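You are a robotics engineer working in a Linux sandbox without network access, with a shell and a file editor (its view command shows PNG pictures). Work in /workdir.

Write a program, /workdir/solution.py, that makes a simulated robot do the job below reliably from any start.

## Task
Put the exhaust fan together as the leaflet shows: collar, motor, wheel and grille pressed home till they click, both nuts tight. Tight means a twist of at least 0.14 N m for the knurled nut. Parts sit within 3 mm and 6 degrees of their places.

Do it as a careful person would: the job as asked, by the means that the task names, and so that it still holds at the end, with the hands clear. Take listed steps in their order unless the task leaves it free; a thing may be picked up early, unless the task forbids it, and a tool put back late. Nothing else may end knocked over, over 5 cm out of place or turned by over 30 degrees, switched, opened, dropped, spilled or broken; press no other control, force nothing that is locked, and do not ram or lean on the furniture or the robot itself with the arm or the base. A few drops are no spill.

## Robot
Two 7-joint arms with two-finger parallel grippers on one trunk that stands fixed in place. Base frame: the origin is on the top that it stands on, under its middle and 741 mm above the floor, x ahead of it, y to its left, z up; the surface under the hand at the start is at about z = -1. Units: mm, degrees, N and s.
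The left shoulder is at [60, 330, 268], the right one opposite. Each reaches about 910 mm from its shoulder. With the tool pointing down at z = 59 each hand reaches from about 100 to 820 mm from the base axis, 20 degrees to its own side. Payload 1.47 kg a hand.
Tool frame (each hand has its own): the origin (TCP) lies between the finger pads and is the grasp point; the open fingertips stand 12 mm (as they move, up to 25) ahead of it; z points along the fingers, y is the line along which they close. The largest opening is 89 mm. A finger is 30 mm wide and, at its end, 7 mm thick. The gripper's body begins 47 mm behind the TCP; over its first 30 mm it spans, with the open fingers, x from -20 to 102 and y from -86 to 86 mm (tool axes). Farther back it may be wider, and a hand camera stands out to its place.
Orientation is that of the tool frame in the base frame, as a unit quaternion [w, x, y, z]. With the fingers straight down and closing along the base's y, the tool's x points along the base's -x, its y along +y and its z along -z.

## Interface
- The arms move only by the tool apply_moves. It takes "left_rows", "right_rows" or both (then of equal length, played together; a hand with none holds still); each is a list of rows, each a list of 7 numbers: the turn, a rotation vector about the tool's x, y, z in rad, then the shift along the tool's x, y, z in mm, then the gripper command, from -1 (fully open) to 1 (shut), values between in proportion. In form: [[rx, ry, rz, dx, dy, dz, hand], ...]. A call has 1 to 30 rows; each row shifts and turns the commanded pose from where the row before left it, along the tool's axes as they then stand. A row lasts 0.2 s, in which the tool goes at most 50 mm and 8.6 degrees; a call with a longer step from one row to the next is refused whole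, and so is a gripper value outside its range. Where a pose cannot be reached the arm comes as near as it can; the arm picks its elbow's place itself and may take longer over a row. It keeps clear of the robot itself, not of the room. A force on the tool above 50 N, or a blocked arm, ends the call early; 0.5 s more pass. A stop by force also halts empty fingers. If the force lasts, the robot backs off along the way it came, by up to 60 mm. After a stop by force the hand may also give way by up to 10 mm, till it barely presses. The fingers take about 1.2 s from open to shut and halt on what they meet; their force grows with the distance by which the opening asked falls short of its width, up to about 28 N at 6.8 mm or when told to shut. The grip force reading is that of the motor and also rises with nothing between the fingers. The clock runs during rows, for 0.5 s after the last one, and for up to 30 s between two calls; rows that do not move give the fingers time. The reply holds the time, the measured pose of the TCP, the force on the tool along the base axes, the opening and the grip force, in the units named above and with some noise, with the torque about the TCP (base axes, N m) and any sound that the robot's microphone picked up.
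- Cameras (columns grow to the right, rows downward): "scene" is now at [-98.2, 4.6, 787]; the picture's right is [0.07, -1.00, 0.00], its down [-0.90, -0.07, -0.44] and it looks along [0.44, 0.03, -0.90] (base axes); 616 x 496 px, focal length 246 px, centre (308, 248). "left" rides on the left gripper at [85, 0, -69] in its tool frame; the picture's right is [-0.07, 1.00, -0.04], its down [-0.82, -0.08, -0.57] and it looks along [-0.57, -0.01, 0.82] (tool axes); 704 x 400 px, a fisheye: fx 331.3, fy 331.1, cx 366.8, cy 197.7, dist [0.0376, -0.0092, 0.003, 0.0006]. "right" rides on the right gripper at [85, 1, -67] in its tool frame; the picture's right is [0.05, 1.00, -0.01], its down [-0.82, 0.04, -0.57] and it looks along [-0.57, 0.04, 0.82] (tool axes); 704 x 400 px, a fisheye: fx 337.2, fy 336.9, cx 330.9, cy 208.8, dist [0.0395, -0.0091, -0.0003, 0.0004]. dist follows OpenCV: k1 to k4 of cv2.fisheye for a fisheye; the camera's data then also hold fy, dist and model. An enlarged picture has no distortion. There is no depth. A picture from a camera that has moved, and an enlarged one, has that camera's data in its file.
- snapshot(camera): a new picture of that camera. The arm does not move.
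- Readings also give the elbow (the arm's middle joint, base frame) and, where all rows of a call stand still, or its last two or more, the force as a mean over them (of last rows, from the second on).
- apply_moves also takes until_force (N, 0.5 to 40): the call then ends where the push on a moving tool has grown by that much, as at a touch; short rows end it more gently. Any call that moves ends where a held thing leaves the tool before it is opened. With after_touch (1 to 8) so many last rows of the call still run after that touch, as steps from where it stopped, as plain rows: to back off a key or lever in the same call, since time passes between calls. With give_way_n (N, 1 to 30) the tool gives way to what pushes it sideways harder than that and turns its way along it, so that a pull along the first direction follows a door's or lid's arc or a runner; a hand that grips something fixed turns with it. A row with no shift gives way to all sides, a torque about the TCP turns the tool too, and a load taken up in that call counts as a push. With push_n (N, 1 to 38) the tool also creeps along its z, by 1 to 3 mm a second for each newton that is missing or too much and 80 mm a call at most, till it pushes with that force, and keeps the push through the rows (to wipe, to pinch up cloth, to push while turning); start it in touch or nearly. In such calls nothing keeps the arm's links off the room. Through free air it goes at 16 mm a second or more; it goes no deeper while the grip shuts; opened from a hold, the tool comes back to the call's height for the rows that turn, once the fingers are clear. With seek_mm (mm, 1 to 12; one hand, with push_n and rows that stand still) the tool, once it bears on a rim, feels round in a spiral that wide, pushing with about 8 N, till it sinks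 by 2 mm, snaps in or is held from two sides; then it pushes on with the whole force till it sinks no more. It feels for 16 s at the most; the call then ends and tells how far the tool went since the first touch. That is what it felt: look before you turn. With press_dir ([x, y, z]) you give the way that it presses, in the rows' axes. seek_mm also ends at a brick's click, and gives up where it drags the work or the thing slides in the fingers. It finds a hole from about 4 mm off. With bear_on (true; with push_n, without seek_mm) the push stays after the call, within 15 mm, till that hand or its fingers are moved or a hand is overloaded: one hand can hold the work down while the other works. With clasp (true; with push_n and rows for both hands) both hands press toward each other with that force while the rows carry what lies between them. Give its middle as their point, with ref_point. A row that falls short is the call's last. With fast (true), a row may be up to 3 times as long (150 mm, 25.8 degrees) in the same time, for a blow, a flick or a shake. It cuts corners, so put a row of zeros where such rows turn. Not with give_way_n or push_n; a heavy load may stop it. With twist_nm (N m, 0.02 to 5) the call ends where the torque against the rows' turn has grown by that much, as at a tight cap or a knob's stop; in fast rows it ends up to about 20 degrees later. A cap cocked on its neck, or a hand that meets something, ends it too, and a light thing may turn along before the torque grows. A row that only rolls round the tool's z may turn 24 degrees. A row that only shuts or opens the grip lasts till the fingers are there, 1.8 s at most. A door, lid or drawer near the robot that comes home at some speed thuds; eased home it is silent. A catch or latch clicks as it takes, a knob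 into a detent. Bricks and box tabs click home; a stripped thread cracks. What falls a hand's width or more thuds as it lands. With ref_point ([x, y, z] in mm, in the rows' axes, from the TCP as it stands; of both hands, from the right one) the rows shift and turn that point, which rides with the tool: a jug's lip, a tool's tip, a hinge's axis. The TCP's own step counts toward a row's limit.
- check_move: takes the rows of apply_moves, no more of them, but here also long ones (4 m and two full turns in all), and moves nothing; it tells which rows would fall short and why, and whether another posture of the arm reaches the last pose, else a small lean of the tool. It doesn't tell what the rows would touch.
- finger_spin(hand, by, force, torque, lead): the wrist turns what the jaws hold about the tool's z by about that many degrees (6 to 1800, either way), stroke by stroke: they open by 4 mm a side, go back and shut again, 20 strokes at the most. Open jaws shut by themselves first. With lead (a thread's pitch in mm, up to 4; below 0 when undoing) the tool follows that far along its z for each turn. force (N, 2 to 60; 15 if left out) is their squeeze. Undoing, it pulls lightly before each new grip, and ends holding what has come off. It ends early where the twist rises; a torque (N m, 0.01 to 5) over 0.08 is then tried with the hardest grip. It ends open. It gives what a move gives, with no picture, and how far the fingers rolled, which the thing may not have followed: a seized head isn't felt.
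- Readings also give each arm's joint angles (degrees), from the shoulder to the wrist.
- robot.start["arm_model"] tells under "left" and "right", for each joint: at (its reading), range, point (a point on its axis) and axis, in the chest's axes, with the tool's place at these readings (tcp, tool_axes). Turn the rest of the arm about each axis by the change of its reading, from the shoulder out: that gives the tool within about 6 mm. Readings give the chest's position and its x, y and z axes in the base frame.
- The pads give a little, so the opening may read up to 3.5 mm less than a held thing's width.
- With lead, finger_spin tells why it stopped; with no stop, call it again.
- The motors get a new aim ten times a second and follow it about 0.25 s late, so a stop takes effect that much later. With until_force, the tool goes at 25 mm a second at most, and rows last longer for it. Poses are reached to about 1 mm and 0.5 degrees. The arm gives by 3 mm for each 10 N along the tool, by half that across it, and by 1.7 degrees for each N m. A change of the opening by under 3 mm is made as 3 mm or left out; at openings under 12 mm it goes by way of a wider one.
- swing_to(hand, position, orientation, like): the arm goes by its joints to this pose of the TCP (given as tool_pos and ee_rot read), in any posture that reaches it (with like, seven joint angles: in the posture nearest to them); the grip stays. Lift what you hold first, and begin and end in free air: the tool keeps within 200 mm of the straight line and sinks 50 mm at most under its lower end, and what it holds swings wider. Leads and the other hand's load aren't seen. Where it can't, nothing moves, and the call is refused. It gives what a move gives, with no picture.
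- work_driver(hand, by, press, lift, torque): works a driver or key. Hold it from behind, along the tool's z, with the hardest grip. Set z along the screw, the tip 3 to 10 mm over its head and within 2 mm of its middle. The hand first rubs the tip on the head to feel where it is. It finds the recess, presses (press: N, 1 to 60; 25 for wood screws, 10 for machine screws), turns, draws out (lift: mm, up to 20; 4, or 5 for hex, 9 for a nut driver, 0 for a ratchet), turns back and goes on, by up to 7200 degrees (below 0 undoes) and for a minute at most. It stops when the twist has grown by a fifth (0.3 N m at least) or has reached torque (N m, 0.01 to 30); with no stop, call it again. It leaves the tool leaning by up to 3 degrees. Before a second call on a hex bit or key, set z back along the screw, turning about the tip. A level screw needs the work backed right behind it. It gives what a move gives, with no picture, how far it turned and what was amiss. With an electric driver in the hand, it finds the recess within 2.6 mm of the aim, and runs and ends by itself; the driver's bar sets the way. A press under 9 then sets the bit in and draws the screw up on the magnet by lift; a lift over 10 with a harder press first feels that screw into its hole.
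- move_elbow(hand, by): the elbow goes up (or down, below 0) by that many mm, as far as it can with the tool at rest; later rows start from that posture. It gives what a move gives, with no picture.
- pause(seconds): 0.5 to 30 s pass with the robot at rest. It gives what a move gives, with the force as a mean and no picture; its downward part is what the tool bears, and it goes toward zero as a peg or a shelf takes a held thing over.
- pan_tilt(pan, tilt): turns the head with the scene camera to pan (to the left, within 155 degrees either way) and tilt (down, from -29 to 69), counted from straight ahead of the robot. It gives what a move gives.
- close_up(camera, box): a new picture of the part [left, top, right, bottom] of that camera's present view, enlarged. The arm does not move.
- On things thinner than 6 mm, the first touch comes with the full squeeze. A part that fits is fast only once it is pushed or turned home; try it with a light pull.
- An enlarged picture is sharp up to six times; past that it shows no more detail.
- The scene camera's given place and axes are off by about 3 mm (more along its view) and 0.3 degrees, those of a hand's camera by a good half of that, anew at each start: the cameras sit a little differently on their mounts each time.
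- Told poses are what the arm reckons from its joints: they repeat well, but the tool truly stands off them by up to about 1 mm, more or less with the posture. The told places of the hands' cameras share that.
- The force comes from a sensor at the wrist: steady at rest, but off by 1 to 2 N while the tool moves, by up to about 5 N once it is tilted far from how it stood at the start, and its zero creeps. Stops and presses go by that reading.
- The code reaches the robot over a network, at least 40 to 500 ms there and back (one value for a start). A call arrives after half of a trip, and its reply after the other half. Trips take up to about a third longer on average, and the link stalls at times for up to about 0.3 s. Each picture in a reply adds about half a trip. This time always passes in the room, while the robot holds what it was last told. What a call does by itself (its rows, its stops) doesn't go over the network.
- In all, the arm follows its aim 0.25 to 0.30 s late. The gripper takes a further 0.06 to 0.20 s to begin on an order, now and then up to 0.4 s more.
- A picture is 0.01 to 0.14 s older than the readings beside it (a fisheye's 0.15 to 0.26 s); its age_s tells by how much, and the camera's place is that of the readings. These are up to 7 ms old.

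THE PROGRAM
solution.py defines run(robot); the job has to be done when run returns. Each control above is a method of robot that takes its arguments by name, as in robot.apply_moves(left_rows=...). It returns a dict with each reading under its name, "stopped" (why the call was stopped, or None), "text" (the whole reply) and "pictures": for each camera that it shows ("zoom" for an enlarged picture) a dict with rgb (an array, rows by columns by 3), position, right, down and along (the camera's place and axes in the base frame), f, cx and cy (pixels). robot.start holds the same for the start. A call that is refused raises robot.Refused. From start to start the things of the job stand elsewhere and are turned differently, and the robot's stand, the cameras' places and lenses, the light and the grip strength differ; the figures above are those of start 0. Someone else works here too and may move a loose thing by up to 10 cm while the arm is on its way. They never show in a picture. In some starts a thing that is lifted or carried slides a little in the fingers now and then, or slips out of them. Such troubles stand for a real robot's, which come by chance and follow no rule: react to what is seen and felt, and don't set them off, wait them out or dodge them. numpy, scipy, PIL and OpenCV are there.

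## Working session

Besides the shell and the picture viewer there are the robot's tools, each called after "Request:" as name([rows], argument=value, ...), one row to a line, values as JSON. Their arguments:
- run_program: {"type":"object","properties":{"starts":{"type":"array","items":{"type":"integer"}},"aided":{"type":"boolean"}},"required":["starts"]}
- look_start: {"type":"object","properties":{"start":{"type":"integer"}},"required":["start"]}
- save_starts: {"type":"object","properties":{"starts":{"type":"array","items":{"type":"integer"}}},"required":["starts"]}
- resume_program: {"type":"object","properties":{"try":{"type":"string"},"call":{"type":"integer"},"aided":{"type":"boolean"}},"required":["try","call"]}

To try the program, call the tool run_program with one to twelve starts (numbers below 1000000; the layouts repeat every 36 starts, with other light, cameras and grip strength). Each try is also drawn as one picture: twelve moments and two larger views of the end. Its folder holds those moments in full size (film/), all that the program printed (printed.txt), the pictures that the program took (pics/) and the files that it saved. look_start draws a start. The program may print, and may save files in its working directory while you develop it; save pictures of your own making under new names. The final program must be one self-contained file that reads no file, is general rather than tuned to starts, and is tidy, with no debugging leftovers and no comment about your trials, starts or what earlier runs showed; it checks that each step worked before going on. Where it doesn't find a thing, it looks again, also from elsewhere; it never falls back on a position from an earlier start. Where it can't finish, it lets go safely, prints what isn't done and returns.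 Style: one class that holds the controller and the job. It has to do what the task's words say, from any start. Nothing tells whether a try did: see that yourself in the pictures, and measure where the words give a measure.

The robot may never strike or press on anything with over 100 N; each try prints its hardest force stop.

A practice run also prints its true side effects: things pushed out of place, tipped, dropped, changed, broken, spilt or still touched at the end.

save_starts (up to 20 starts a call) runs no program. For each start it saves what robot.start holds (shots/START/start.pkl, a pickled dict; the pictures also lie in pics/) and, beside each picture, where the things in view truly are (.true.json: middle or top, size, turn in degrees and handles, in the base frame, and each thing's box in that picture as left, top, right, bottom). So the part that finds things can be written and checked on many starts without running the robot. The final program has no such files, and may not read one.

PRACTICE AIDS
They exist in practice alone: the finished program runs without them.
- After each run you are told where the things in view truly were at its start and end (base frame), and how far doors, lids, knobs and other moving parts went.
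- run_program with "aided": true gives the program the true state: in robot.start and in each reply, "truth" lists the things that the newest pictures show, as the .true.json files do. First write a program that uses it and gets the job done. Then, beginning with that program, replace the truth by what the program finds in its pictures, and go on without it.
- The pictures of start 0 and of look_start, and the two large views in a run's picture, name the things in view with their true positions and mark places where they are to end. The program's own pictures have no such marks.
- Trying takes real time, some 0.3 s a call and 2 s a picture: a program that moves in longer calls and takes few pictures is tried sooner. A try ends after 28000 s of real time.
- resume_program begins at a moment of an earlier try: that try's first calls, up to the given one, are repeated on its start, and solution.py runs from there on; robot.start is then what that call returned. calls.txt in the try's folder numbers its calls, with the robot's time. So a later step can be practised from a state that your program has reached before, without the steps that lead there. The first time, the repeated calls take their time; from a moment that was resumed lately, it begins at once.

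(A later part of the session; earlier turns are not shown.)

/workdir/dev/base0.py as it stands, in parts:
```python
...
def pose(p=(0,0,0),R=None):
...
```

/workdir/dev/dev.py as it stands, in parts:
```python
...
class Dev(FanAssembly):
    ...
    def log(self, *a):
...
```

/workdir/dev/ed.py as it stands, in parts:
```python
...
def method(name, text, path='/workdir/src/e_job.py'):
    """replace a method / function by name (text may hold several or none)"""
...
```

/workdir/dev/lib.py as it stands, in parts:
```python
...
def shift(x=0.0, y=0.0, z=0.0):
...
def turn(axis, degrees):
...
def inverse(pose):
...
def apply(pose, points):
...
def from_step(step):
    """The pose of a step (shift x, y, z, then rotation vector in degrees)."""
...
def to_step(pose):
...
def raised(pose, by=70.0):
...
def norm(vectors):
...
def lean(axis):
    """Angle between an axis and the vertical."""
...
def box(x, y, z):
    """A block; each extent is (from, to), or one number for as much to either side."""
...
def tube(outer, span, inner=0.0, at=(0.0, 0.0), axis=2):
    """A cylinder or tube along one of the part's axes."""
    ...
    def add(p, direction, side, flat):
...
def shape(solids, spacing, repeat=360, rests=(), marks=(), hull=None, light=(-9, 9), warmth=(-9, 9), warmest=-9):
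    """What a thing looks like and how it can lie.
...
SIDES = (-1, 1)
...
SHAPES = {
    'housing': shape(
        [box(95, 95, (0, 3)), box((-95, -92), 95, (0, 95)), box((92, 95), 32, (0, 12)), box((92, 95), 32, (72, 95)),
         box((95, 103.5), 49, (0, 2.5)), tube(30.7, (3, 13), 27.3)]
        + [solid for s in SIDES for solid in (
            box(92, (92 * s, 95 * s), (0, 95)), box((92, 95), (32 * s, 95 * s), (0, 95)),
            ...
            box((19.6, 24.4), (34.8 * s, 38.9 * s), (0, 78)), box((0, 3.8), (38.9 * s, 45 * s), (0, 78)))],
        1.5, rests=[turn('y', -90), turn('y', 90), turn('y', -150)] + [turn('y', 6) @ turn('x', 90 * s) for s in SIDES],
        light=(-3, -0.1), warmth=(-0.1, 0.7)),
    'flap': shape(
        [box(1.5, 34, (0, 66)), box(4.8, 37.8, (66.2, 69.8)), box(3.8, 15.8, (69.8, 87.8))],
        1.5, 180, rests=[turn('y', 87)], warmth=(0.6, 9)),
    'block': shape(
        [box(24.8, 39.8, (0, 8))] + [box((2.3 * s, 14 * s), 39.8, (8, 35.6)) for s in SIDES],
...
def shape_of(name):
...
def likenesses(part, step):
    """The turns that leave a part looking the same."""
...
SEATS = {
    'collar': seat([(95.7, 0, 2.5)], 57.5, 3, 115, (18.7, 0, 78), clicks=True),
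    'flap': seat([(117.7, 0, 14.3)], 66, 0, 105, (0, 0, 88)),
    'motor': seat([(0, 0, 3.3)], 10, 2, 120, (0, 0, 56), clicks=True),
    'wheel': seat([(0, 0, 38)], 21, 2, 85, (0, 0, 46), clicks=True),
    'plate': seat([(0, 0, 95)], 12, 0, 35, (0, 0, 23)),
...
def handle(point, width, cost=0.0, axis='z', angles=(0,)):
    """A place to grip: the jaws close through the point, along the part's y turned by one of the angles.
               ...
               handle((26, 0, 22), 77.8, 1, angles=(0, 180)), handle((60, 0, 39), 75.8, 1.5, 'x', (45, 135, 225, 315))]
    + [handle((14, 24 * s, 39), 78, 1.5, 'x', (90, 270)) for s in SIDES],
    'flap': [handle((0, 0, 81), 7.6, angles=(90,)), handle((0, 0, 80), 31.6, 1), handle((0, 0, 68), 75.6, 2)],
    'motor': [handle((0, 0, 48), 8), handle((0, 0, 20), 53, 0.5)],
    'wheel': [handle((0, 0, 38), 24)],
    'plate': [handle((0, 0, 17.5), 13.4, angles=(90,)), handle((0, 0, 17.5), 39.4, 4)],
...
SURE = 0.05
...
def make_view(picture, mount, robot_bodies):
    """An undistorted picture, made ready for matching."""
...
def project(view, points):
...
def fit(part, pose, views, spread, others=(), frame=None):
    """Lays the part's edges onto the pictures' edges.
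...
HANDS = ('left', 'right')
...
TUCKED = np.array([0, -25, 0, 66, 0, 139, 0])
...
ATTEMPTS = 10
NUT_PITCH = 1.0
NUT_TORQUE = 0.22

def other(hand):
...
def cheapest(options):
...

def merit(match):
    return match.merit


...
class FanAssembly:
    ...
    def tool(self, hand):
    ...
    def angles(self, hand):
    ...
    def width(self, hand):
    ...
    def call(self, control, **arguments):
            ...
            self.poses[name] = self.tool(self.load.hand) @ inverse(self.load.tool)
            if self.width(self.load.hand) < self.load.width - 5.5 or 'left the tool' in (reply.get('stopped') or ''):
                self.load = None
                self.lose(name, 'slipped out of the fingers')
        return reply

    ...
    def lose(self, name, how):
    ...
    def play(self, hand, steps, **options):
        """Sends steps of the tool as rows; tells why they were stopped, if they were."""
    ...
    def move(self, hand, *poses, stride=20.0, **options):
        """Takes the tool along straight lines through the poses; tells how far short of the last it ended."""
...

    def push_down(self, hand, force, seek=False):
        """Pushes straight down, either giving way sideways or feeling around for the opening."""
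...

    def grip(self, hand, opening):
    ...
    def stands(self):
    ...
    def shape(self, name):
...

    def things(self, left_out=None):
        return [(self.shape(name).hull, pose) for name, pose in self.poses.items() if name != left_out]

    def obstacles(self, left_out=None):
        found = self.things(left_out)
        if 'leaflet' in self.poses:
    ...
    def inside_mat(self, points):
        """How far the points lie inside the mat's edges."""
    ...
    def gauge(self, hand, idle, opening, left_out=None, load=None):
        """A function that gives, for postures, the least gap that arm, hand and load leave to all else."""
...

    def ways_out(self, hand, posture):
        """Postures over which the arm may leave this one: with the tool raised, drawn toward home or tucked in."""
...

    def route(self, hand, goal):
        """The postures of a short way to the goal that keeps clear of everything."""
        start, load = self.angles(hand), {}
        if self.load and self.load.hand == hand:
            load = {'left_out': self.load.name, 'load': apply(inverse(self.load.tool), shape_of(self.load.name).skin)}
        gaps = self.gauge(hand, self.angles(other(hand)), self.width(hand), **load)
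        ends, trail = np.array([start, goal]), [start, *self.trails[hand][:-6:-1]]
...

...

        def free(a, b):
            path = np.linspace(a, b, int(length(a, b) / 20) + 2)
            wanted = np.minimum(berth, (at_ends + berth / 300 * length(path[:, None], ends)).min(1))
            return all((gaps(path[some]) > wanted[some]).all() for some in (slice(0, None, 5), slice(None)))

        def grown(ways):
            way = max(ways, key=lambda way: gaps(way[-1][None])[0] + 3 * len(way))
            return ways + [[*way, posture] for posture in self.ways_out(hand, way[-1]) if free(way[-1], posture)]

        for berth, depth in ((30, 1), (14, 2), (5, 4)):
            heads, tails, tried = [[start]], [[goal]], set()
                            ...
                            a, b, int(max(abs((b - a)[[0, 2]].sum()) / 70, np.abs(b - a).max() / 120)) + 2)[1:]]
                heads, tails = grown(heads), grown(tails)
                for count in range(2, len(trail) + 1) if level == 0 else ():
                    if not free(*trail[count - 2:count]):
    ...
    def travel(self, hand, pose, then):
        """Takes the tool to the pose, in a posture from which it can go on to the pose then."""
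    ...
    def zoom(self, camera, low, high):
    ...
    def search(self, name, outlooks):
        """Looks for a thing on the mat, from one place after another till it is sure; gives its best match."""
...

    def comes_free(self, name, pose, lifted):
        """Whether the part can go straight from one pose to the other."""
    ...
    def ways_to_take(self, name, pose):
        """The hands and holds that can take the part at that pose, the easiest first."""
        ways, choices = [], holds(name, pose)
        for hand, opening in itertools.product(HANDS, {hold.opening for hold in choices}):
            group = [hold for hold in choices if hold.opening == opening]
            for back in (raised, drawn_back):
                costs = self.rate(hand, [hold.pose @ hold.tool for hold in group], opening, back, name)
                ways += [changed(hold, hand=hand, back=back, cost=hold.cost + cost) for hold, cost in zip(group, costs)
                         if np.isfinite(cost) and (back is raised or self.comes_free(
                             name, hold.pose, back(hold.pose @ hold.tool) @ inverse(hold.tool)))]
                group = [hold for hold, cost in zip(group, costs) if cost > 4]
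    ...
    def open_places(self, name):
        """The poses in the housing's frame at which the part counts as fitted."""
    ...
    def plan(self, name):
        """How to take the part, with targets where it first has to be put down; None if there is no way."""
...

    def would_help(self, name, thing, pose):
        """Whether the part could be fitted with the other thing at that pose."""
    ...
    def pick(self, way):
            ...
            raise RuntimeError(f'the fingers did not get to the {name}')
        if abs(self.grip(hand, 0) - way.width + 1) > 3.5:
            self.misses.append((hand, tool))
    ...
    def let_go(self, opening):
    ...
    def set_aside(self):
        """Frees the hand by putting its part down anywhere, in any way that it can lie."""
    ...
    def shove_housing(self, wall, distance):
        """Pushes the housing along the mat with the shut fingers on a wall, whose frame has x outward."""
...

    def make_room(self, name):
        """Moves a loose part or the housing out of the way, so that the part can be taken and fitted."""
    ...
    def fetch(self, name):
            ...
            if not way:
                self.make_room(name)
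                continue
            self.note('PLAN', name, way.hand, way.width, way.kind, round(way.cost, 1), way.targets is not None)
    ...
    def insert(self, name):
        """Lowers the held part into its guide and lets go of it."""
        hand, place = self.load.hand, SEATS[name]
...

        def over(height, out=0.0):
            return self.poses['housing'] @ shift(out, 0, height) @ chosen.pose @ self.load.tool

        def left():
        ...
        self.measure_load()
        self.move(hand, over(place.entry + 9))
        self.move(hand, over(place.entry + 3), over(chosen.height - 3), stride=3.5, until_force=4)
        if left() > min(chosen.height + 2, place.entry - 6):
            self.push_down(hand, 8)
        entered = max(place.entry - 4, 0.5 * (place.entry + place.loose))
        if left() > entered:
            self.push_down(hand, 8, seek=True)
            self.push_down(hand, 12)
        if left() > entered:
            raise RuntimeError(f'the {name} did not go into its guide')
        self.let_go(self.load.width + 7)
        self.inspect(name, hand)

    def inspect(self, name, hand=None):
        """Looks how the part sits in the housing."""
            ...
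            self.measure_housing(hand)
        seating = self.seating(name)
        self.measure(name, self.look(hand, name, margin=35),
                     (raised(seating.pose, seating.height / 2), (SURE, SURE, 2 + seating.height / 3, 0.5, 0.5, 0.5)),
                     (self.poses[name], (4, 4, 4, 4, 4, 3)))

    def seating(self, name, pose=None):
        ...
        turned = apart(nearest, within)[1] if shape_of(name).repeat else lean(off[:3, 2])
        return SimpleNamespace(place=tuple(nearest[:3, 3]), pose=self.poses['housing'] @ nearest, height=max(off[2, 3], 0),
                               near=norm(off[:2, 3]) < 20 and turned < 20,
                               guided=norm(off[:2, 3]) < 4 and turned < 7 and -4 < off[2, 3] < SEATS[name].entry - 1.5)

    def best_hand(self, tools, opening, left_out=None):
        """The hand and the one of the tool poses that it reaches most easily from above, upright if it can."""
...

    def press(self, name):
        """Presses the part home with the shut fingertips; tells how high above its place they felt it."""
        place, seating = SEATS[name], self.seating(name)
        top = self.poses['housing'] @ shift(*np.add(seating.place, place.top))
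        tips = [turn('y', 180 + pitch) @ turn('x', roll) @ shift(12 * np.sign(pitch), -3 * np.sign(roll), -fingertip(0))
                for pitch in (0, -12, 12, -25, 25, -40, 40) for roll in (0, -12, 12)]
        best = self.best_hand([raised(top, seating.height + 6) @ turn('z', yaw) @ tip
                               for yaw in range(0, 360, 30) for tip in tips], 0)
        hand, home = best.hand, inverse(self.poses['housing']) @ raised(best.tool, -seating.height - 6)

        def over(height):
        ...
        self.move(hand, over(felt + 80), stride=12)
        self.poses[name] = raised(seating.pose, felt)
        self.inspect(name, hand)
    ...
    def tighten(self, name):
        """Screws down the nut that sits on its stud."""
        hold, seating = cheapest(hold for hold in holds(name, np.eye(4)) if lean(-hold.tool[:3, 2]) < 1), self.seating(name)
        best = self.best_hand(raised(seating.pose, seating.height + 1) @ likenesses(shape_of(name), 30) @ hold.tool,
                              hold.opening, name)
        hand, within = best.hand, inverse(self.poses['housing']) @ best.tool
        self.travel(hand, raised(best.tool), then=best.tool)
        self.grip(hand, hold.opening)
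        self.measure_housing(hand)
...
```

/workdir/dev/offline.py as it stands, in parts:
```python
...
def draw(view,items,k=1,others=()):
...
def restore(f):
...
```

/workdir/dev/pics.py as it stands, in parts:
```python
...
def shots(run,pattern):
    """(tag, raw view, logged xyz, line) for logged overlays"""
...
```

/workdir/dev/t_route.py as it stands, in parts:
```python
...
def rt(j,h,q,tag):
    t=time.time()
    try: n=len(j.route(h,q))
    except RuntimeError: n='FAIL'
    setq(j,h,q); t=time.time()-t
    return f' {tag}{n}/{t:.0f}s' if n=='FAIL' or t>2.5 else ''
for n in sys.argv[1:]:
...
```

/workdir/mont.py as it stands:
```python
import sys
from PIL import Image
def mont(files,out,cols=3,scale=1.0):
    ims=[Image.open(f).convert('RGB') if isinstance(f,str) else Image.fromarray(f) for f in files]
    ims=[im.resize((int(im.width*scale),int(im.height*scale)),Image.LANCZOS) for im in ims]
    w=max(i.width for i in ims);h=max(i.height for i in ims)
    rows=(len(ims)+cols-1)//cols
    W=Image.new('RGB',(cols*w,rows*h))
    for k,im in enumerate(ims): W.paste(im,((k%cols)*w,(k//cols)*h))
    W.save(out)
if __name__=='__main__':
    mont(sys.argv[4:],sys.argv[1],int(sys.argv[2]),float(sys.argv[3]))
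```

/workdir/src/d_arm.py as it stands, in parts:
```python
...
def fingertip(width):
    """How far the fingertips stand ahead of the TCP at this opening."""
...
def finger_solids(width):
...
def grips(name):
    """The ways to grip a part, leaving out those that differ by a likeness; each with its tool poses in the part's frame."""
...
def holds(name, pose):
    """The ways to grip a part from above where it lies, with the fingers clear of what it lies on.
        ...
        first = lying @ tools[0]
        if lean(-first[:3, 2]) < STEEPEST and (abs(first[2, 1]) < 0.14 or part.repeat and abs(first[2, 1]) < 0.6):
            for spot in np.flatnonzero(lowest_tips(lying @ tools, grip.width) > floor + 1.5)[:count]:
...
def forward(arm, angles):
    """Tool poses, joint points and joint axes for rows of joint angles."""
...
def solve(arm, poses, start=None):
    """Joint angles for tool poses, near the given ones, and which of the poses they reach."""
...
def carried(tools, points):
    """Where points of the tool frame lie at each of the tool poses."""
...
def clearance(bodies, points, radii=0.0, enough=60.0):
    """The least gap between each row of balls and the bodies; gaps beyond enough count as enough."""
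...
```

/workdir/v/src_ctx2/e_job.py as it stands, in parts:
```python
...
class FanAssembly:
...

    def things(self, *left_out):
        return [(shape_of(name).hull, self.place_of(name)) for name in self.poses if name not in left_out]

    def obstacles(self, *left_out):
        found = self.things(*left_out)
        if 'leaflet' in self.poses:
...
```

View /workdir/v/a.png

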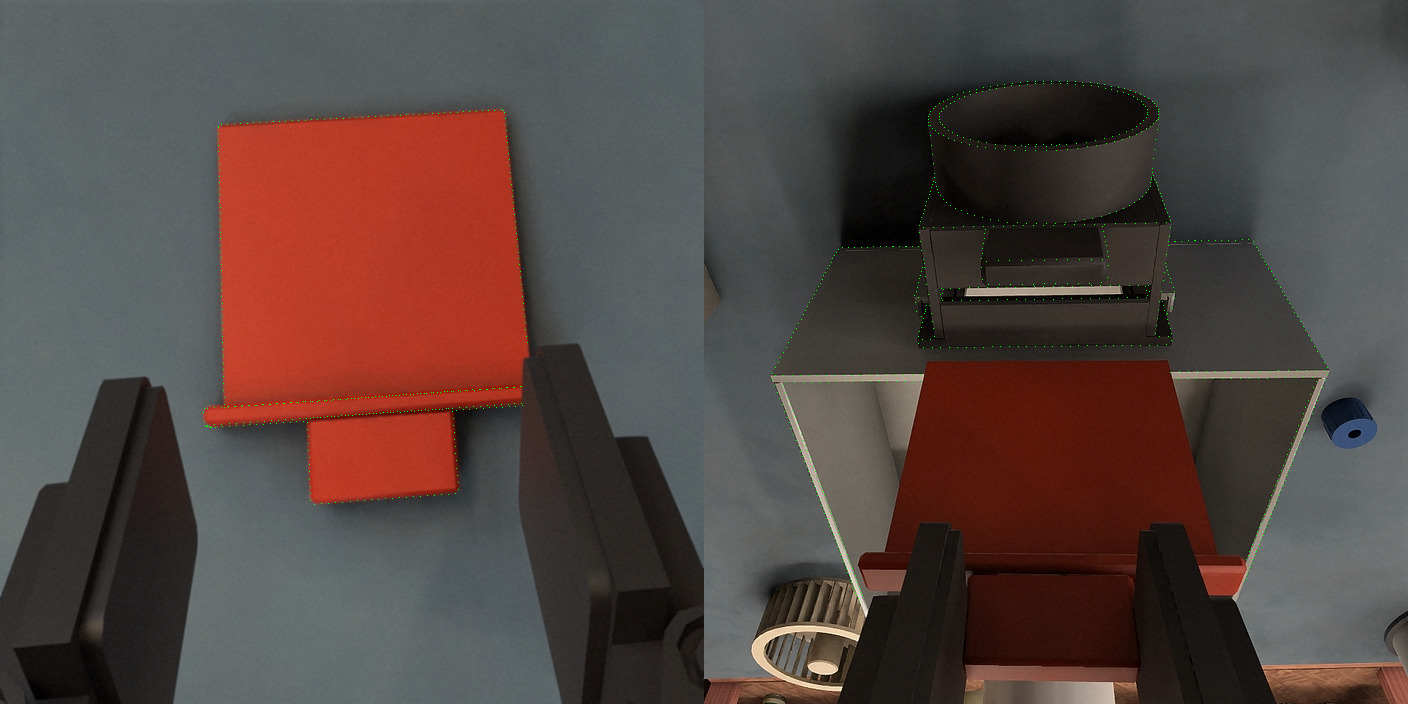

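```bash
cd /workdir && cat > dev/t16.py <<'E'
from dev.pics import *
old=SHAPES['flap']
def mk(i,j,w): return shape([box(1.5-i,34-i,(i,66+j)),box(5-j,38-j,(66+j,70-j)),box(4-j,16-j,(70-j,88-j))],1.5,180,marks=[box(1.5-i,((34-i)*s,)*2,(i,i)) for s in SIDES]*w)
models=[mk(.25,.2,0),mk(.25,.2,20),mk(.25,.4,20),mk(.4,.4,20)]
for run in sorted(glob.glob('runs/02[89]_*')+glob.glob('runs/030_*')):
    st=glob.glob(run+'/state_*flap_0.pkl')
    if not st: continue
    j=restore(st[0]); L=open(run+'/log.txt').read(); m=re.search(r'PLAN flap (\w+) (\S+)',L)
    for tag,v,xyz,l in itertools.islice(shots(run,'load flap'),1):
        h=m[1]; tool=v.pose@inverse(j.mounts[h]); v.pose=v.pose@j.trims[h]; w=float(m[2]); v.robot=[(finger_solids(w),tool)]
        d=np.array(re.search(r' d \[(.*?)\]',l)[1].split(),float); pads=tool@shift(z=fingertip(w)-8)
        p=j.poses['housing']@j.open_places('flap')[0]; p[:3,3]=xyz
        sp=(1.5,.2,1.5,.2,2,.2)
        a=max((fit(old,p@t@from_step(np.r_[0,0,0,d[3:]]),[v],sp,frame=pads) for t in likenesses(old,0)),key=lambda f:f.score)
        prior=a.pose@inverse(from_step(d)); s=''
        for f in [a]+[fit(M,prior if norm(d[:3])<4 else a.pose,[v],sp,frame=pads) for M in models]:
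            s+=f" |{f.score:.2f} "+' '.join(f'{x:4.1f}' for x in (*(tool[:3,:3].T@(f.pose[:3,3]-prior[:3,3]))[[0,2]],to_step(inverse(tool)@f.pose@inverse(prior)@tool)[4]))
        print(run[5:8],run[-2:],m[2][0],s)
E
python3 -m dev.t16 | sort -k3,3 -s
```

```text
028 37 3  |0.81 -0.5 -0.1 -1.0 |0.78  0.3 -0.8 -0.7 |0.78  0.3 -0.8 -0.7 |0.81  0.3 -0.9 -0.8 |0.78  0.8 -1.3 -0.8
028 38 3  |0.86 -0.3  0.6  0.0 |0.86  0.3 -0.1  0.0 |0.86  0.3 -0.1  0.0 |0.87  0.3 -0.3 -0.0 |0.86  0.6 -0.7 -0.0
028 57 3  |0.87  2.8  5.2  1.3 |0.82  3.5  4.5  1.3 |0.82  3.5  4.5  1.3 |0.83  3.5  4.5  1.1 |0.82  3.9  4.0  1.1
028 71 3  |0.75  2.5 -0.5  1.2 |0.71  3.2 -1.4  1.2 |0.71  3.2 -1.4  1.2 |0.73  3.3 -1.4  1.2 |0.70  3.7 -1.9  1.2
029 36 3  |0.78 -3.8 -1.2 -1.6 |0.77 -3.1 -1.6 -1.4 |0.77 -3.1 -1.6 -1.4 |0.78 -2.3 -2.3 -1.3 |0.78 -2.2 -2.2 -1.1
029 40 3  |0.80  4.2  3.4  1.7 |0.77  4.7  2.6  1.7 |0.77  4.7  2.6  1.7 |0.79  4.8  2.5  1.7 |0.77  5.1  2.1  1.6
029 42 3  |0.81  1.2 -0.2  1.8 |0.75  1.9 -1.0  1.6 |0.75  1.9 -1.0  1.6 |0.81  1.9 -1.0  1.5 |0.78  2.4 -1.4  1.5
029 44 3  |0.84  2.5 -0.5  1.5 |0.76  3.2 -1.3  1.4 |0.76  3.2 -1.3  1.4 |0.81  3.2 -1.3  1.3 |0.79  3.6 -1.7  1.3
029 46 3  |0.77  1.5  0.5  1.3 |0.70  2.0  0.2  0.7 |0.70  2.0  0.2  0.7 |0.76  2.1  0.1  0.7 |0.72  2.5 -0.4  0.7
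029 47 3  |0.84 -1.1  0.0 -1.1 |0.79 -0.4 -0.5 -0.8 |0.79 -0.4 -0.5 -0.8 |0.83 -0.3 -0.7 -0.9 |0.81  0.1 -1.1 -0.9
029 48 3  |0.75 -1.9  0.8 -1.9 |0.71 -1.1  0.2 -1.9 |0.71 -1.1  0.2 -1.9 |0.75 -1.0  0.0 -1.5 |0.71 -0.6 -0.3 -1.5
029 71 3  |0.76 -0.5 -0.8  0.5 |0.73  0.3 -1.7  0.5 |0.73  0.3 -1.7  0.5 |0.76  0.4 -1.7  0.5 |0.72  0.8 -2.1  0.6
030 45 3  |0.73  0.1 -0.3 -0.7 |0.70  0.9 -0.8 -0.6 |0.70  0.9 -0.8 -0.6 |0.72  0.8 -0.7 -0.6 |0.68  1.3 -1.1 -0.5
030 52 3  |0.86 -0.3 -0.1  0.5 |0.81  0.4 -0.9  0.4 |0.81  0.4 -0.9  0.4 |0.83  0.4 -0.7  0.5 |0.81  0.8 -1.2  0.4
030 53 3  |0.78 -3.2  0.1 -1.8 |0.73 -2.5 -0.5 -1.8 |0.73 -2.5 -0.5 -1.8 |0.80 -2.5 -0.6 -1.9 |0.76 -2.1 -1.0 -1.8
028 43 7  |0.82  2.1 -1.1  1.3 |0.76  2.4 -1.4  1.4 |0.77  0.3  0.1  0.5 |0.75  0.3 -0.1  0.4 |0.68  0.5 -0.5  0.4
029 41 7  |0.81  0.7  1.5  1.5 |0.74  2.8 -0.5  1.6 |0.73 -2.8  0.0 -2.0 |0.68 -2.6 -0.2 -1.7 |0.66 -2.5  0.8 -1.3
030 39 7  |0.83  0.8 -0.2  0.3 |0.78  3.5 -0.9  2.0 |0.79  1.1 -0.3  0.5 |0.75  1.1 -0.1  0.7 |0.72  1.3  0.2  1.0
030 49 7  |0.85  3.5  0.8 -0.1 |0.79  4.1  0.3  0.3 |0.79  1.0  2.2 -1.4 |0.77  1.0  2.7 -1.4 |0.75  1.2  2.7 -1.2
030 51 7  |0.81  1.6 -1.7  1.7 |0.78  2.9 -2.4  2.3 |0.79 -0.8 -0.5  0.4 |0.78 -0.9 -1.0 -0.0 |0.74 -0.6 -1.0  0.3
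030 54 7  |0.79 -2.7 -0.2 -1.5 |0.74 -0.6 -0.7 -0.2 |0.76 -3.8  0.4 -1.6 |0.74 -3.8  0.6 -1.4 |0.69 -3.6  0.8 -1.2
```

```bash
cd /workdir && ./lg 030_start45 160 | sed -n '/collar_1/,/flap_0/p' | head -12;  python3 mont.py v/a.png 4 0.5 runs/030_start45/o00[4567]*
```

```text
== state 66 collar_1
 search collar 0.77/1.00 [111.58 -44.18 -8.61] d
 PLAN collar right 7.6 (19, np.int64(0)) 0.8 False
 measure collar 0.77/1.00 [110.78 -39. -8.63] d [-2.66 4.51 -0.01 0.01 -0.01 -0.01] o007_collar.jpg
 load collar 0.77/0.86 [619.21 -17.66 109.03] d [ 0.66 0.25 -0.23 -0.15 0.01 0.18] o008_collar.jpg
 measure housing 0.70/0.50 [520.9 -30.69 -9.51] d [ 0.4 0.7 -0.96 0.01 -0.06 0.06] o009_housing.jpg
 load collar 0.77/0.83 [620.67 -18.96 64.71] d [0. 0.05 0.42 0.01 0.13 0.03] o010_collar.jpg
92 188.3 apply r [656.9,-14.6,102.2] F[-0.5,0.0,1.7] w8.8/27.8 uf4 TOUCH
 left [ 0.65 -0.2 2.34 -0.03 -0.24 -0.11]
 measure housing 0.75/0.54 [520.64 -30.75 -9.64] d [-0.27 -0.02 -0.12 0.02 -0.07 -0.04] o011_housing.jpg
 measure collar 0.70/0.86 [615.21 -18.84 -4.06] d [-1.3 0.51 0.6 0.3 0.71 -0.28] o012_collar.jpg
 measure housing 0.76/0.55 [520.69 -30.43 -9.36] d [ 0.09 0.31 0.28 0.01 -0.04 -0.02] o013_housing.jpg
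```

View /workdir/v/a.png

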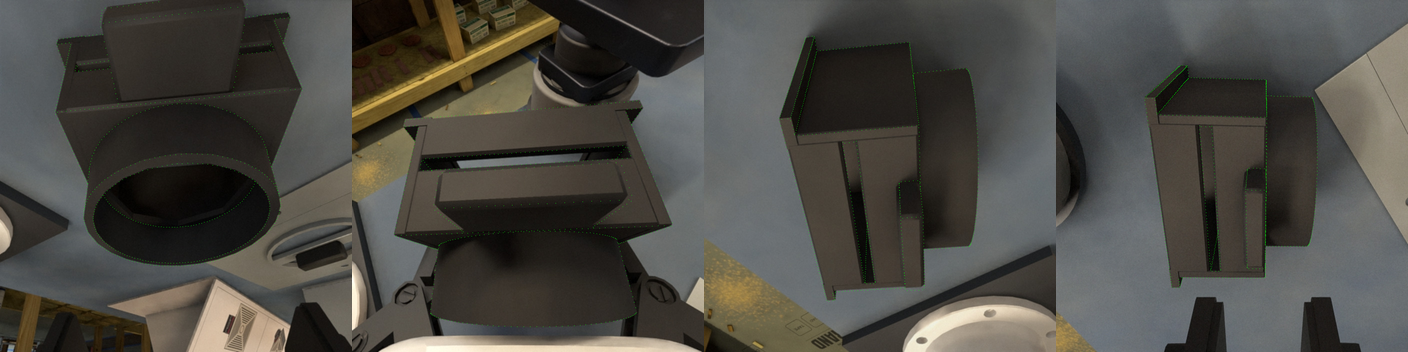

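```bash
cd /workdir && for r in runs/02[2-9]_* runs/030_*; do grep -H "RAISED.*slipped" $r/log.txt | sed -E 's/runs\///; s/\/log.txt: *RAISED in//; s/slipped out of the fingers//; s/  */ /g' | cut -c1-100; done; cat runs/02[2-9]_*/log.txt runs/030_*/log.txt | grep PLAN | awk '{print $2}' | sort | uniq -c | tr '\n' ' '
```

```text
025_start5 swing_to the collar 124.0 [482.1 236.6 263.1] stopped (left hand): the held thing left th
025_start9 swing_to the collar 110.6 [271.4 221.4 141.8] stopped (right hand): the held thing left t
025_start9 apply_moves the wheel 554.0 [ 171.4 -188.1 95.5] stopped in row 6 (left hand): the held t
027_start0 apply_moves the nut 2 137.7 [ 398.3 -411. 82.8] stopped in row 6 (right hand): the held t
027_start8 swing_to the wheel 201.8 [347.1 607.9 168.5] stopped (left hand): the held thing left the
028_start57 swing_to the nut 1 97.8 [ 127. -108.2 173.8] stopped (right hand): the held thing left t
029_start41 swing_to the collar 78.3 [393. 523.9 102.8] stopped (left hand): the held thing left the
029_start46 apply_moves the plate 393.5 [ 487.4 -352.8 99.2] stopped in row 8 (right hand): the held
029_start47 apply_moves the collar 117.4 [443.9 112.7 170.2] stopped in row 7 (right hand): the held
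029_start57 apply_moves the nut 1 133.8 [ 66.7 -146.4 155.6] stopped in row 4 (left hand): the held 
030_start55 swing_to the collar 72.8 [375.2 174.1 206. ] stopped (left hand): the held thing left th
     71 collar      27 flap      11 grille      29 motor      51 nut      24 plate      23 wheel 
```

```bash
cd /workdir && cat > dev/t17.py <<'E'
from dev.offline import *
j=restore('runs/030_start52/state_344_nut2_1.pkl'); name='nut 2'
hold, seating = cheapest(hold for hold in holds(name, np.eye(4)) if lean(-hold.tool[:3, 2]) < 1), j.seating(name)
T=raised(seating.pose, seating.height + 1) @ likenesses(shape_of(name), 30) @ hold.tool
for h in HANDS:
  for up in (0,70):
    q,ok=solve(j.arms[h],raised(T,up)); print(h,up,ok.astype(int),j.gauge(h,j.homes[other(h)],37,name)(q).round(),q[0].round())
print(j.arms['left'].low,j.arms['left'].high,j.homes)
E
python3 -m dev.t17
```

```text
left 0 [0 0 0 0 0 0 0 0 0 0 0 0] [-7. 12. 28. 28. 28. 29. 32. 29. 28. 28. 28. 15.] [ -1. -80.   7. 178.   7.  78. 172.]
left 70 [0 1 1 1 1 1 1 1 1 1 1 1] [-7. 10. 31. 23. 29. 41. 47. 54. 27. 21. 20. 19.] [ -3. -77.   6. 169.   5.  87. 172.]
right 0 [1 1 1 0 1 1 1 1 1 1 1 1] [-35. -35. -35. -35. -35. -35. -35. -35. -35. -35. -35. -35.] [ 77.  44.   0.  69.   0.  67. -97.]
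right 70 [1 1 1 0 1 1 1 1 1 1 1 1] [-41. -44. -22.  -7.  -7.  -7.  -7.  -7.  -7.  -7.  -7. -14.] [ 77.  42.   0.  61.   0.  77. -97.]
[-175. -116. -175.   -3. -175.  -95. -175.] [175. 118. 175. 181. 175. 178. 175.] {'left': array([-20.03,  -8.44,  -0.  ,  67.76,   0.01, 120.69,   0.  ]), 'right': array([-19.98,  -8.44,   0.  ,  67.79,  -0.  , 120.65,  -0.  ])}
```

```bash
cd /workdir && python3 - <<'E'
from dev.ed import *
# flap: weight on the blade's corners
sub(B,"1.5, 180, rests=[turn('y', 87)], warmth=(0.6, 9)),","1.5, 180, rests=[turn('y', 87)], marks=[box(1.5, (34 * s, 34 * s), (0, 0)) for s in SIDES] * 10, warmth=(0.6, 9)),")
# hollow collar hull + wall grips
sub(B,"""for s in SIDES],
        light=(-3, -0.1), warmth=(-0.1, 0.7)),""","""for s in SIDES],
        hull=[box((0, 46), 39, (0, 4)), box((0, 46), 39, (74, 78)), box((42, 46), 39, (0, 78)),
              box((38.2, 45.8), 17.9, (78, 99.7)), tube(37.9, (46, 68), 34.3, at=(0, 39), axis=0)]
        + [solid for s in SIDES for solid in (
            box((0, 46), (35 * s, 39 * s), (0, 78)), box((0, 3.8), (39 * s, 45 * s), (0, 78)))],
        light=(-3, -0.1), warmth=(-0.1, 0.7)),""")
sub(B,"""1.5, 'x', (90, 270)) for s in SIDES],""","""1.5, 'x', (90, 270)) for s in SIDES]
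    + [handle((7, y, 39 + 37 * s), 4, 4, 'x', (90, 270)) for s in SIDES for y in (-15, 15)]
    + [handle(apply(shift(z=39) @ turn('x', angle), (61, 34.4, 0)), 7, 4, 'x', (angle, angle + 180))
       for angle in range(0, 360, 90)],""")
sub(J,"if self.width(self.load.hand) < self.load.width - 5.5 or 'left the tool'","if not holding(self.width(self.load.hand), self.load) or 'left the tool'")
sub(J,"if abs(self.grip(hand, 0) - way.width + 1) > 3.5:","if not holding(self.grip(hand, 0), way) or self.width(hand) > way.width + 2.5:")
sub(J,"""def merit(match):""","""def holding(width, hold):
    return width > max(hold.width - 5, 1.2)


def merit(match):""")
# pecking
sub(J,"""        self.move(hand, over(place.entry + 9))
        self.move(hand, over(place.entry + 3), over(chosen.height - 3), stride=3.5, until_force=4)
        if left() > min(chosen.height + 2, place.entry - 6):
            self.push_down(hand, 8)
        entered = max(place.entry - 4, 0.5 * (place.entry + place.loose))
        if left() > entered:
            self.push_down(hand, 8, seek=True)
            self.push_down(hand, 12)
        if left() > entered:
            raise RuntimeError(f'the {name} did not go into its guide')
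        self.let_go(self.load.width + 7)
        self.inspect(name, hand)
""","""        for aside in PROBES:
            self.move(hand, over(place.entry + 9, *aside), stride=8)
            self.move(hand, *(over(place.entry + gap, *aside) for gap in (5, 3, 1.5, 0, -1.5, -3)),
                      over(chosen.height - 3, *aside), stride=3.5, until_force=3.5)
            if left() > min(chosen.height + 2, place.entry - 6):
                self.push_down(hand, 8)
            if left() < max(place.entry - 9, 0.5 * (place.entry + place.loose)):
                self.let_go(self.load.width + 7)
                return self.inspect(name, hand)
        raise RuntimeError(f'the {name} did not go into its guide')
""")
sub(J,"""        def over(height, out=0.0):
            return self.poses['housing'] @ shift(out, 0, height) @ chosen.pose @ self.load.tool""","""        def over(height, x=0.0, y=0.0):
            return self.poses['housing'] @ shift(x, y, height) @ chosen.pose @ self.load.tool""")
sub(J,'"""Lowers the held part into its guide and lets go of it."""','"""Lowers the held part into its guide and lets go of it; where it meets the rim, it tries a little aside."""')
sub(J,"NUT_PITCH = 1.0\n","PROBES = sorted(itertools.product((0, 1.3, -1.3, 2.6, -2.6), repeat=2), key=norm)[:13]\nNUT_GRIP = shift(z=4 + fingertip(23)) @ turn('x', 180)\nNUT_OPENING = 37\nNUT_PITCH = 1.0\n")
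method('push_down','''
    def push_down(self, hand, force):
        """Pushes straight down, giving way sideways."""
        self.play(hand, np.zeros((6, 6)), push_n=force, press_dir=(-self.tool(hand)[2, :3]).tolist(), give_way_n=2)
''')
sub(J,"""        return SimpleNamespace(place=tuple(nearest[:3, 3]), pose=self.poses['housing'] @ nearest, height=max(off[2, 3], 0),
                               near=norm(off[:2, 3]) < 20 and turned < 20,
                               guided=norm(off[:2, 3]) < 4 and turned < 7 and -4 < off[2, 3] < SEATS[name].entry - 1.5)""",
"""        highest = max(SEATS[name].entry - 1.5, SEATS[name].loose + 5)
        return SimpleNamespace(place=tuple(nearest[:3, 3]), pose=self.poses['housing'] @ nearest, height=max(off[2, 3], 0),
                               near=norm(off[:2, 3]) < 20 and turned < 20,
                               guided=norm(off[:2, 3]) < 4 and turned < 7 and -4 < off[2, 3] < highest)""")
sub(J,"(SURE, SURE, 2 + seating.height / 3, 0.5, 0.5, 0.5)","(0.4, 0.4, 2 + seating.height / 3, 0.5, 0.5, 0.5)")
method('would_help','''
    def would_help(self, thing, pose, choose):
        """Whether choose() would find a way with the thing at that pose."""
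        before, self.poses[thing], way = self.poses[thing], pose, None
        with contextlib.suppress(RuntimeError):
            way = choose()
        self.poses[thing] = before
        return way is not None
''')
method('make_room','''
    def nudge(self, name):
        """Drags the part with the shut fingertips toward where it has more room."""
        middle, part = apply(self.poses[name], shape_of(name).middle), shape_of(name)
        top = np.array([*middle[:2], apply(self.poses[name], part.skin)[:, 2].max()])
        goals = top + 35 * likenesses(SHAPES['nut'], 30)[:, :3, 0]
        room = clearance(self.obstacles(name) + self.stands(), goals[:, None], enough=150.0)
        goal = goals[np.argmax(np.minimum(room, self.inside_mat(goals)) - 0.3 * norm(goals - self.poses['housing'][:3, 3]))]
        best = self.best_hand([shift(*top) @ turn('z', yaw) @ turn('y', 180 + pitch) @ shift(z=-fingertip(0))
                               for yaw in range(0, 360, 30) for pitch in (0, -25, 25, -50, 50)], 0, name)
        self.travel(best.hand, raised(best.tool), then=best.tool)
        self.grip(best.hand, 0)
        self.move(best.hand, raised(best.tool, 10), raised(best.tool, -25), stride=3, until_force=3)
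        down = raised(self.tool(best.hand), -2)
        self.move(best.hand, down, shift(*goal - top) @ down, until_force=15)
        self.move(best.hand, raised(self.tool(best.hand), 90), stride=12)

    def make_room(self, name, choose):
        """Moves a loose part, the housing or else the part itself, so that choose() finds a way to go on with it."""
        housing, places = self.poses['housing'], np.array([self.poses[name], self.seating(name).pose])[:, :3, 3]
        for thing in [thing for thing in SEATS if thing in self.poses and thing not in (name, 'flap')]:
            if norm(places - self.poses[thing][:3, 3]).min() < 220 and self.would_help(thing, shift(z=-1000), choose):
                for way in self.ways_to_take(thing, self.poses[thing])[:1]:
                    self.pick(way)
                    return self.set_aside()
        within, guided = inverse(housing) @ self.poses[name], self.seating(name).guided
        outside = np.abs(apply(within, shape_of(name).middle)[:2]).max() > 95
        for distance, side in itertools.product((45, 90), range(0, 360, 90)) if guided or outside else ():
            wall = housing @ turn('z', side)
            shoved = shift(*-distance * wall[:3, 0]) @ housing
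            if ((side or 'collar' not in self.fitted) and self.inside_mat(shoved[:3, 3]) > 140
                    and self.comes_free('housing', housing, shoved, *[name] * guided)
                    and self.would_help('housing', shoved, choose)):
                self.shove_housing(wall, distance)
                if guided:
                    self.poses[name] = self.poses['housing'] @ within
                return None
        if name in self.last_seen and not guided:
            self.nudge(name)
        return self.lose(name, 'lay where no hand could get at it')
''')
sub(J,"self.make_room(name)\n","self.make_room(name, lambda: self.plan(name))\n")
method('comes_free','''
    def comes_free(self, name, pose, lifted, *riders):
        """Whether the part, with those that ride on it, can go straight from one pose to the other."""
        skin, neighbours = self.shape(name).skin, self.obstacles(name, *riders) + self.stands()
        gaps = clearance(neighbours, np.linspace(apply(pose, skin), apply(lifted, skin), 6), enough=5.0)
        return gaps.min() > gaps[0] - 1.5
''')
sub(J,"""    def things(self, left_out=None):
        return [(self.shape(name).hull, pose) for name, pose in self.poses.items() if name != left_out]

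    def obstacles(self, left_out=None):
        found = self.things(left_out)""","""    def things(self, *left_out):
        return [(self.shape(name).hull, pose) for name, pose in self.poses.items() if name not in left_out]

    def obstacles(self, *left_out):
        found = self.things(*left_out)""")
sub(J,"guided=norm(off[:2, 3]) < 4 and turned < 7 and -4 < off[2, 3] < highest)","guided=bool(norm(off[:2, 3]) < 4 and turned < 7 and -4 < off[2, 3] < highest))")
sub(J,'''    def press(self, name):''','''    def hand_for(self, name, tools, opening, left_out=None):
        """The best hand and tool for work on a part in its guide; the tools are given in the housing's frame."""
        def choose():
            return self.best_hand(self.poses['housing'] @ np.array(tools), opening, left_out)

        with contextlib.suppress(RuntimeError):
            return choose()
        self.make_room(name, choose)
        return choose()

    def press(self, name):''')
sub(J,"""        top = self.poses['housing'] @ shift(*np.add(seating.place, place.top))
""","""        top = raised(shift(*np.add(seating.place, place.top)), seating.height + 6)
""")
sub(J,"""        best = self.best_hand([raised(top, seating.height + 6) @ turn('z', yaw) @ tip
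                               for yaw in range(0, 360, 30) for tip in tips], 0)
""","""        best = self.hand_for(name, [top @ turn('z', yaw) @ tip for yaw in range(0, 360, 30) for tip in tips], 0)
""")
sub(J,"self.poses[name] = raised(seating.pose, felt)","self.poses[name] = raised(self.seating(name).pose, felt)")
sub(J,"""        hold, seating = cheapest(hold for hold in holds(name, np.eye(4)) if lean(-hold.tool[:3, 2]) < 1), self.seating(name)
        best = self.best_hand(raised(seating.pose, seating.height + 1) @ likenesses(shape_of(name), 30) @ hold.tool,
                              hold.opening, name)
""","""        seating = self.seating(name)
        nut = raised(shift(*seating.place), min(seating.height, SEATS[name].loose))
        best = self.hand_for(name, nut @ likenesses(shape_of(name), 30) @ NUT_GRIP, NUT_OPENING, name)
""")
sub(J,"self.grip(hand, hold.opening)","self.grip(hand, NUT_OPENING)",0)
# hazards
method('ways_out','''
    def ways_out(self, hand, posture, detours):
        """Postures over which the arm may leave this one: with the tool raised, drawn toward home or tucked in."""
        arm, home = self.arms[hand], self.homes[hand]
        tool = forward(arm, posture[None])[0][0]
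        aside = [np.zeros(2)] + [(40 if angle % 60 else 130) * turn('z', angle)[:2, 0] for angle in range(0, 360, 30)]
        aside += [spot[:2] - tool[:2, 3] for spot in detours]
        lifted, reached = solve(arm, [shift(*xy, z) @ tool for z in (50, 140) for xy in aside], posture)
        but_turns = np.array([0, 1, 0, 1, 1, 1, 0])
        pulls = (home - posture) * but_turns, (home - posture) * [1, 1, 1, 1, 1, 1, 0], (TUCKED - posture) * but_turns
        return [*lifted[reached], *(posture + share * pull for share in (0.25, 0.5, 1) for pull in pulls)]

    def safe_ground(self, postures):
        """How far the load keeps from being over the mat's edges and the housing's opening."""
        middle = apply(inverse(self.load.tool), [shape_of(self.load.name).middle])
        spots = carried(forward(self.arms[self.load.hand], postures)[0], middle)[:, 0]
        off = np.abs(apply(inverse(self.poses['housing']), spots)[:, :2]).max(1) - (50 if 'plate' in self.fitted else 95)
        return np.c_[self.inside_mat(spots) / 3, off]
''')
sub(J,"""        start, load = self.angles(hand), {}
        if self.load and self.load.hand == hand:
            load = {'left_out': self.load.name, 'load': apply(inverse(self.load.tool), shape_of(self.load.name).skin)}
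""","""        start, load, demands = self.angles(hand), {}, [(30, 1, []), (14, 2, []), (5, 4, [])]
        if self.load and self.load.hand == hand:
            load = {'left_out': self.load.name, 'load': apply(inverse(self.load.tool), shape_of(self.load.name).skin)}
            if 'housing' in self.poses:
                demands.insert(0, (25, 1, [apply(self.poses['housing'], (160 * a, 160 * b, 0)) for a in SIDES for b in SIDES]))
""")
sub(J,"""            wanted = np.minimum(berth,""","""            if detours and (self.safe_ground(path) < np.minimum(self.safe_ground(ends).min(0) - 10, 30)).any():
                return False
            wanted = np.minimum(berth,""")
sub(J,"self.ways_out(hand, way[-1]) if","self.ways_out(hand, way[-1], detours) if")
sub(J,"for berth, depth in ((30, 1), (14, 2), (5, 4)):","for berth, depth, detours in demands:")
sub(J,'"""The postures of a short way to the goal that keeps clear of everything."""','"""The postures of a short way to the goal that keeps clear of everything, and a load over safe ground if it can."""')
sub(J,"""                heads, tails = grown(heads), grown(tails)
""","""                if level < depth:
                    heads, tails = grown(heads), grown(tails)
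""")
sub('dev/t_route.py',"""    try: n=len(j.route(h,q))
    except RuntimeError: n='FAIL'
""","""    bad=''
    try:
        R=[j.angles(h),*j.route(h,q)]; n=len(R)-1
        if j.load:
            p=np.concatenate([np.linspace(a,b,20) for a,b in zip(R,R[1:])]); g=j.safe_ground(p); z=forward(j.arms[h],p)[0][:,2,3].max()
            if (g.min(0)<np.minimum(g[[0,-1]].min(0)-12,25)).any() or z>290: bad=f'{g.min(0).round()}z{z:.0f}'
    except RuntimeError: n='FAIL'
""")
sub('dev/t_route.py',"return f' {tag}{n}/{t:.0f}s' if n=='FAIL' or t>2.5 else ''","return f' {tag}{n}/{t:.0f}s{bad}' if n=='FAIL' or t>2.5 or bad else ''")
E
(timeout 550 python3 -m dev.t_route 1 2 4 5 8 9 > v/r1.txt 2>&1 & timeout 550 python3 -m dev.t_route 19 16 10 11 12 13 > v/r2.txt 2>&1; wait); cat v/r1.txt v/r2.txt; ls runs/030_start55/state*
```

```text
1 collar: carry2/2s[ 70. -14.]z221 nut 1: NOPLAN (56s)
2 motor: NOPLAN nut 2: carry4/1s[ 42. -40.]z213 (51s)
4 (46s)
5 collar: carry2/1s[35. 27.]z363 (38s)
8 collar: carry4/1s[32. 24.]z423 (54s)
9 flap: carry2/2s[ 79. -84.]z234 nut 2: carry3/1s[65. 20.]z332 (46s)
19 (49s)
16 collar: NOPLAN flap: carry3/1s[76. 21.]z347 (16s)
10 (70s)
11 (54s)
12 flap: carry2/1s[88. 23.]z347 (45s)
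13 flap: carry3/1s[46. 14.]z367 (38s)
runs/030_start55/state_008_collar_0.pkl
runs/030_start55/state_035_collar_1.pkl
runs/030_start55/state_058_collar_2.pkl
runs/030_start55/state_081_collar_3.pkl
runs/030_start55/state_104_collar_4.pkl
runs/030_start55/state_127_collar_5.pkl
```

```bash
cd /workdir && python3 - <<'E'
from dev.ed import *
sub(J,"return np.c_[self.inside_mat(spots) / 3, off]","return np.c_[self.inside_mat(spots) / 3, off, self.table + 300 - spots[:, 2]]")
sub(J,'"""How far the load keeps from being over the mat\'s edges and the housing\'s opening."""','"""How far the load keeps from the mat\'s edges, from the housing\'s opening and from a great height."""')
E
cat > dev/t17.py <<'E'
from dev.offline import *
j=restore('runs/030_start55/state_058_collar_2.pkl'); name='collar'
j.poses[name]=j.last_seen[name]; print(to_step(inverse(j.poses['housing'])@j.poses[name]), len(grips(name)))
t=time.time(); W=j.ways_to_take(name,j.poses[name]); print([(w.hand,w.width,round(w.cost)) for w in W[:8]],time.time()-t)
w=j.plan(name); print(w and (w.hand,w.width,w.cost,w.targets is not None and lean(w.targets[0][:3,2])),time.time()-t)
j=restore('runs/030_start52/state_344_nut2_1.pkl'); name='nut 2'
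j.shove_housing=lambda wall,d: print('shove',wall[:3,0],d)
try: j.tighten(name)
except RuntimeError as e: print(e)
E
python3 -m dev.t17;  timeout 550 python3 -m dev.t_route 5 8 12
```

```text
[ -3.41  -3.68  45.61  31.1   33.06 -18.03] 312
[] 0.17259621620178223
None 0.3254280090332031
shove [-0.99  0.11  0.  ] 45
no hand reaches the place
5 (41s)
8 (55s)
12 flap: carry2/1s[88. 23. 38.]z306 (45s)
```

```bash
cd /workdir && grep "search collar" runs/030_start55/log.txt | sort -k3,3r | head -3; cat > dev/t17.py <<'E'
from dev.offline import *
j=restore('runs/030_start55/state_058_collar_2.pkl'); name='collar'
P=j.last_seen[name]; print(apply(P,shape_of(name).middle),P)
fs=sorted(glob.glob('runs/030_start55/pics/*zoom.png'))[-2:]; ims=[]
for f in fs:
    v=make_view(load(f),np.eye(4),[]); v.rgb=(255*(v.rgb/255)**.6).astype(np.uint8); im=draw(v,[(shape_of(name),P)],3); u,w=(3*project(v,apply(P,shape_of(name).middle))).astype(int)
    ims.append(im[w-280:w+280,u-280:u+280])
Image.fromarray(np.hstack(ims)).save('v/a.png')
E
python3 -m dev.t17
```

```text
   search collar 0.72/1.00 [316.97 235.45  43.57] d  
   search collar 0.72/1.00 [316.97 235.45  43.57] d  
   search collar 0.71/1.00 [317.31 235.33  44.14] d  
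[281.14 189.26  58.55] [[ -0.18   0.78  -0.59 316.97]
 [ -0.79  -0.48  -0.39 235.45]
 [ -0.59   0.39   0.7   43.57]
 [  0.     0.     0.     1.  ]]
```

View /workdir/v/a.png

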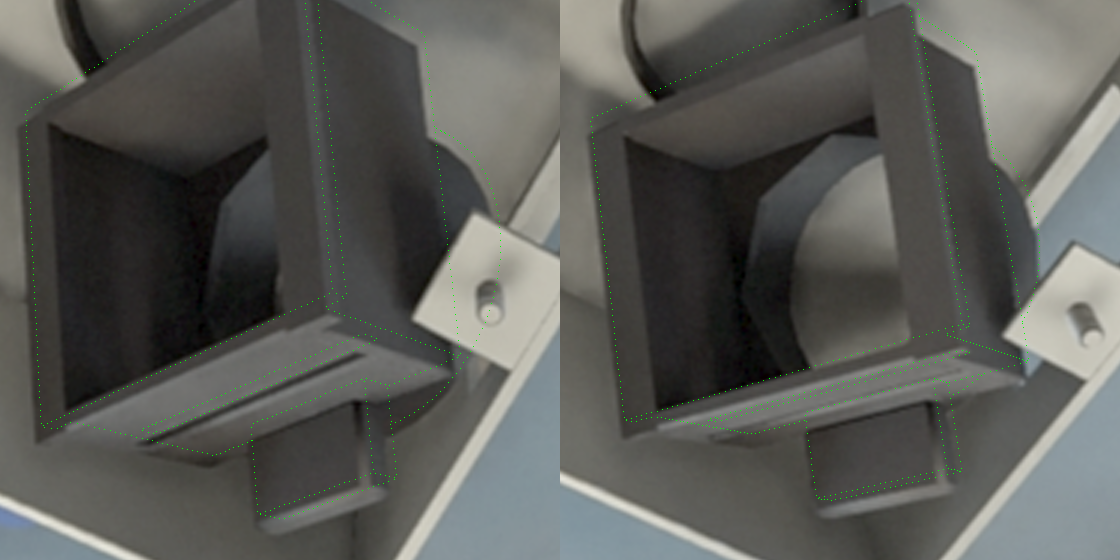

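```bash
cd /workdir && python3 - <<'E'
from dev.ed import *
sub(B,"""    + [handle((7, y, 39 + 37 * s), 4, 4, 'x', (90, 270)) for s in SIDES for y in (-15, 15)]
""","""    + [handle((7, 0, 39 + 37 * s), 4, 4, 'x', (90, 270)) for s in SIDES]
    + [handle((2, 40 * s, z), 10, 4, angles=(0, 180)) for s in SIDES for z in (25, 53)]
""")
sub(A,"abs(first[2, 1]) < 0.6)","abs(first[2, 1]) < 0.75)")
sub(J,"""if np.isfinite(cost) and (back is raised or self.comes_free(
                             name, hold.pose, back(hold.pose @ hold.tool) @ inverse(hold.tool)))]""","""if np.isfinite(cost) and (back is raised or self.comes_free(
                             name, hold.pose, back(hold.pose @ hold.tool) @ inverse(hold.tool)))]""")
sub(J,"""        ways, choices = [], holds(name, pose)
""","""        ways, choices = [], holds(name, pose)
        backs = (raised, drawn_back) if self.comes_free(name, pose, raised(pose)) else (drawn_back,)
""")
sub(J,"for back in (raised, drawn_back):","for back in backs:")
sub(J,"apply(lifted, skin), 6), enough=5.0)\n        return gaps.min() > gaps[0] - 1.5","apply(lifted, skin), 8), enough=2.0)\n        return gaps.min() > gaps[0] - 1.9")
E
cat > dev/t17.py <<'E'
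from dev.offline import *
j=restore('runs/030_start55/state_058_collar_2.pkl'); name='collar'
j.poses[name]=j.last_seen[name]; print(len(grips(name)),j.comes_free(name,j.poses[name],raised(j.poses[name])))
t=time.time(); W=j.ways_to_take(name,j.poses[name]); print([(w.hand,w.width,round(w.cost)) for w in W[:8]],time.time()-t)
w=j.plan(name); print(w and (w.hand,w.width,w.cost,w.targets is not None and lean(w.targets[0][:3,2])),time.time()-t)
E
python3 -m dev.t17; grep -n "state 58" -B3 runs/030_start55/log.txt | cut -c1-100; sed -n '56,60p' runs/030_start55/calls.txt | cut -c1-100
```

```text
360 True
[('right', 10, 5), ('right', 10, 5), ('right', 4, 5), ('right', 10, 6), ('right', 10, 6), ('left', 4, 6), ('left', 4, 6), ('left', 4, 6)] 0.6357181072235107
('right', 10, np.float64(6.075102789665463), np.float64(0.0)) 49.08527588844299
197-   search collar 0.21/1.00 [315.23 254.08  51.51] d  
198-   TROUBLE the collar lies where no hand can take it
199-   cpu 116
200:== state 58 collar_2
56 143.9 s swing_to
57 145.0 s pause
58 145.1 s close_up
59 172.0 s swing_to
60 172.1 s close_up
```

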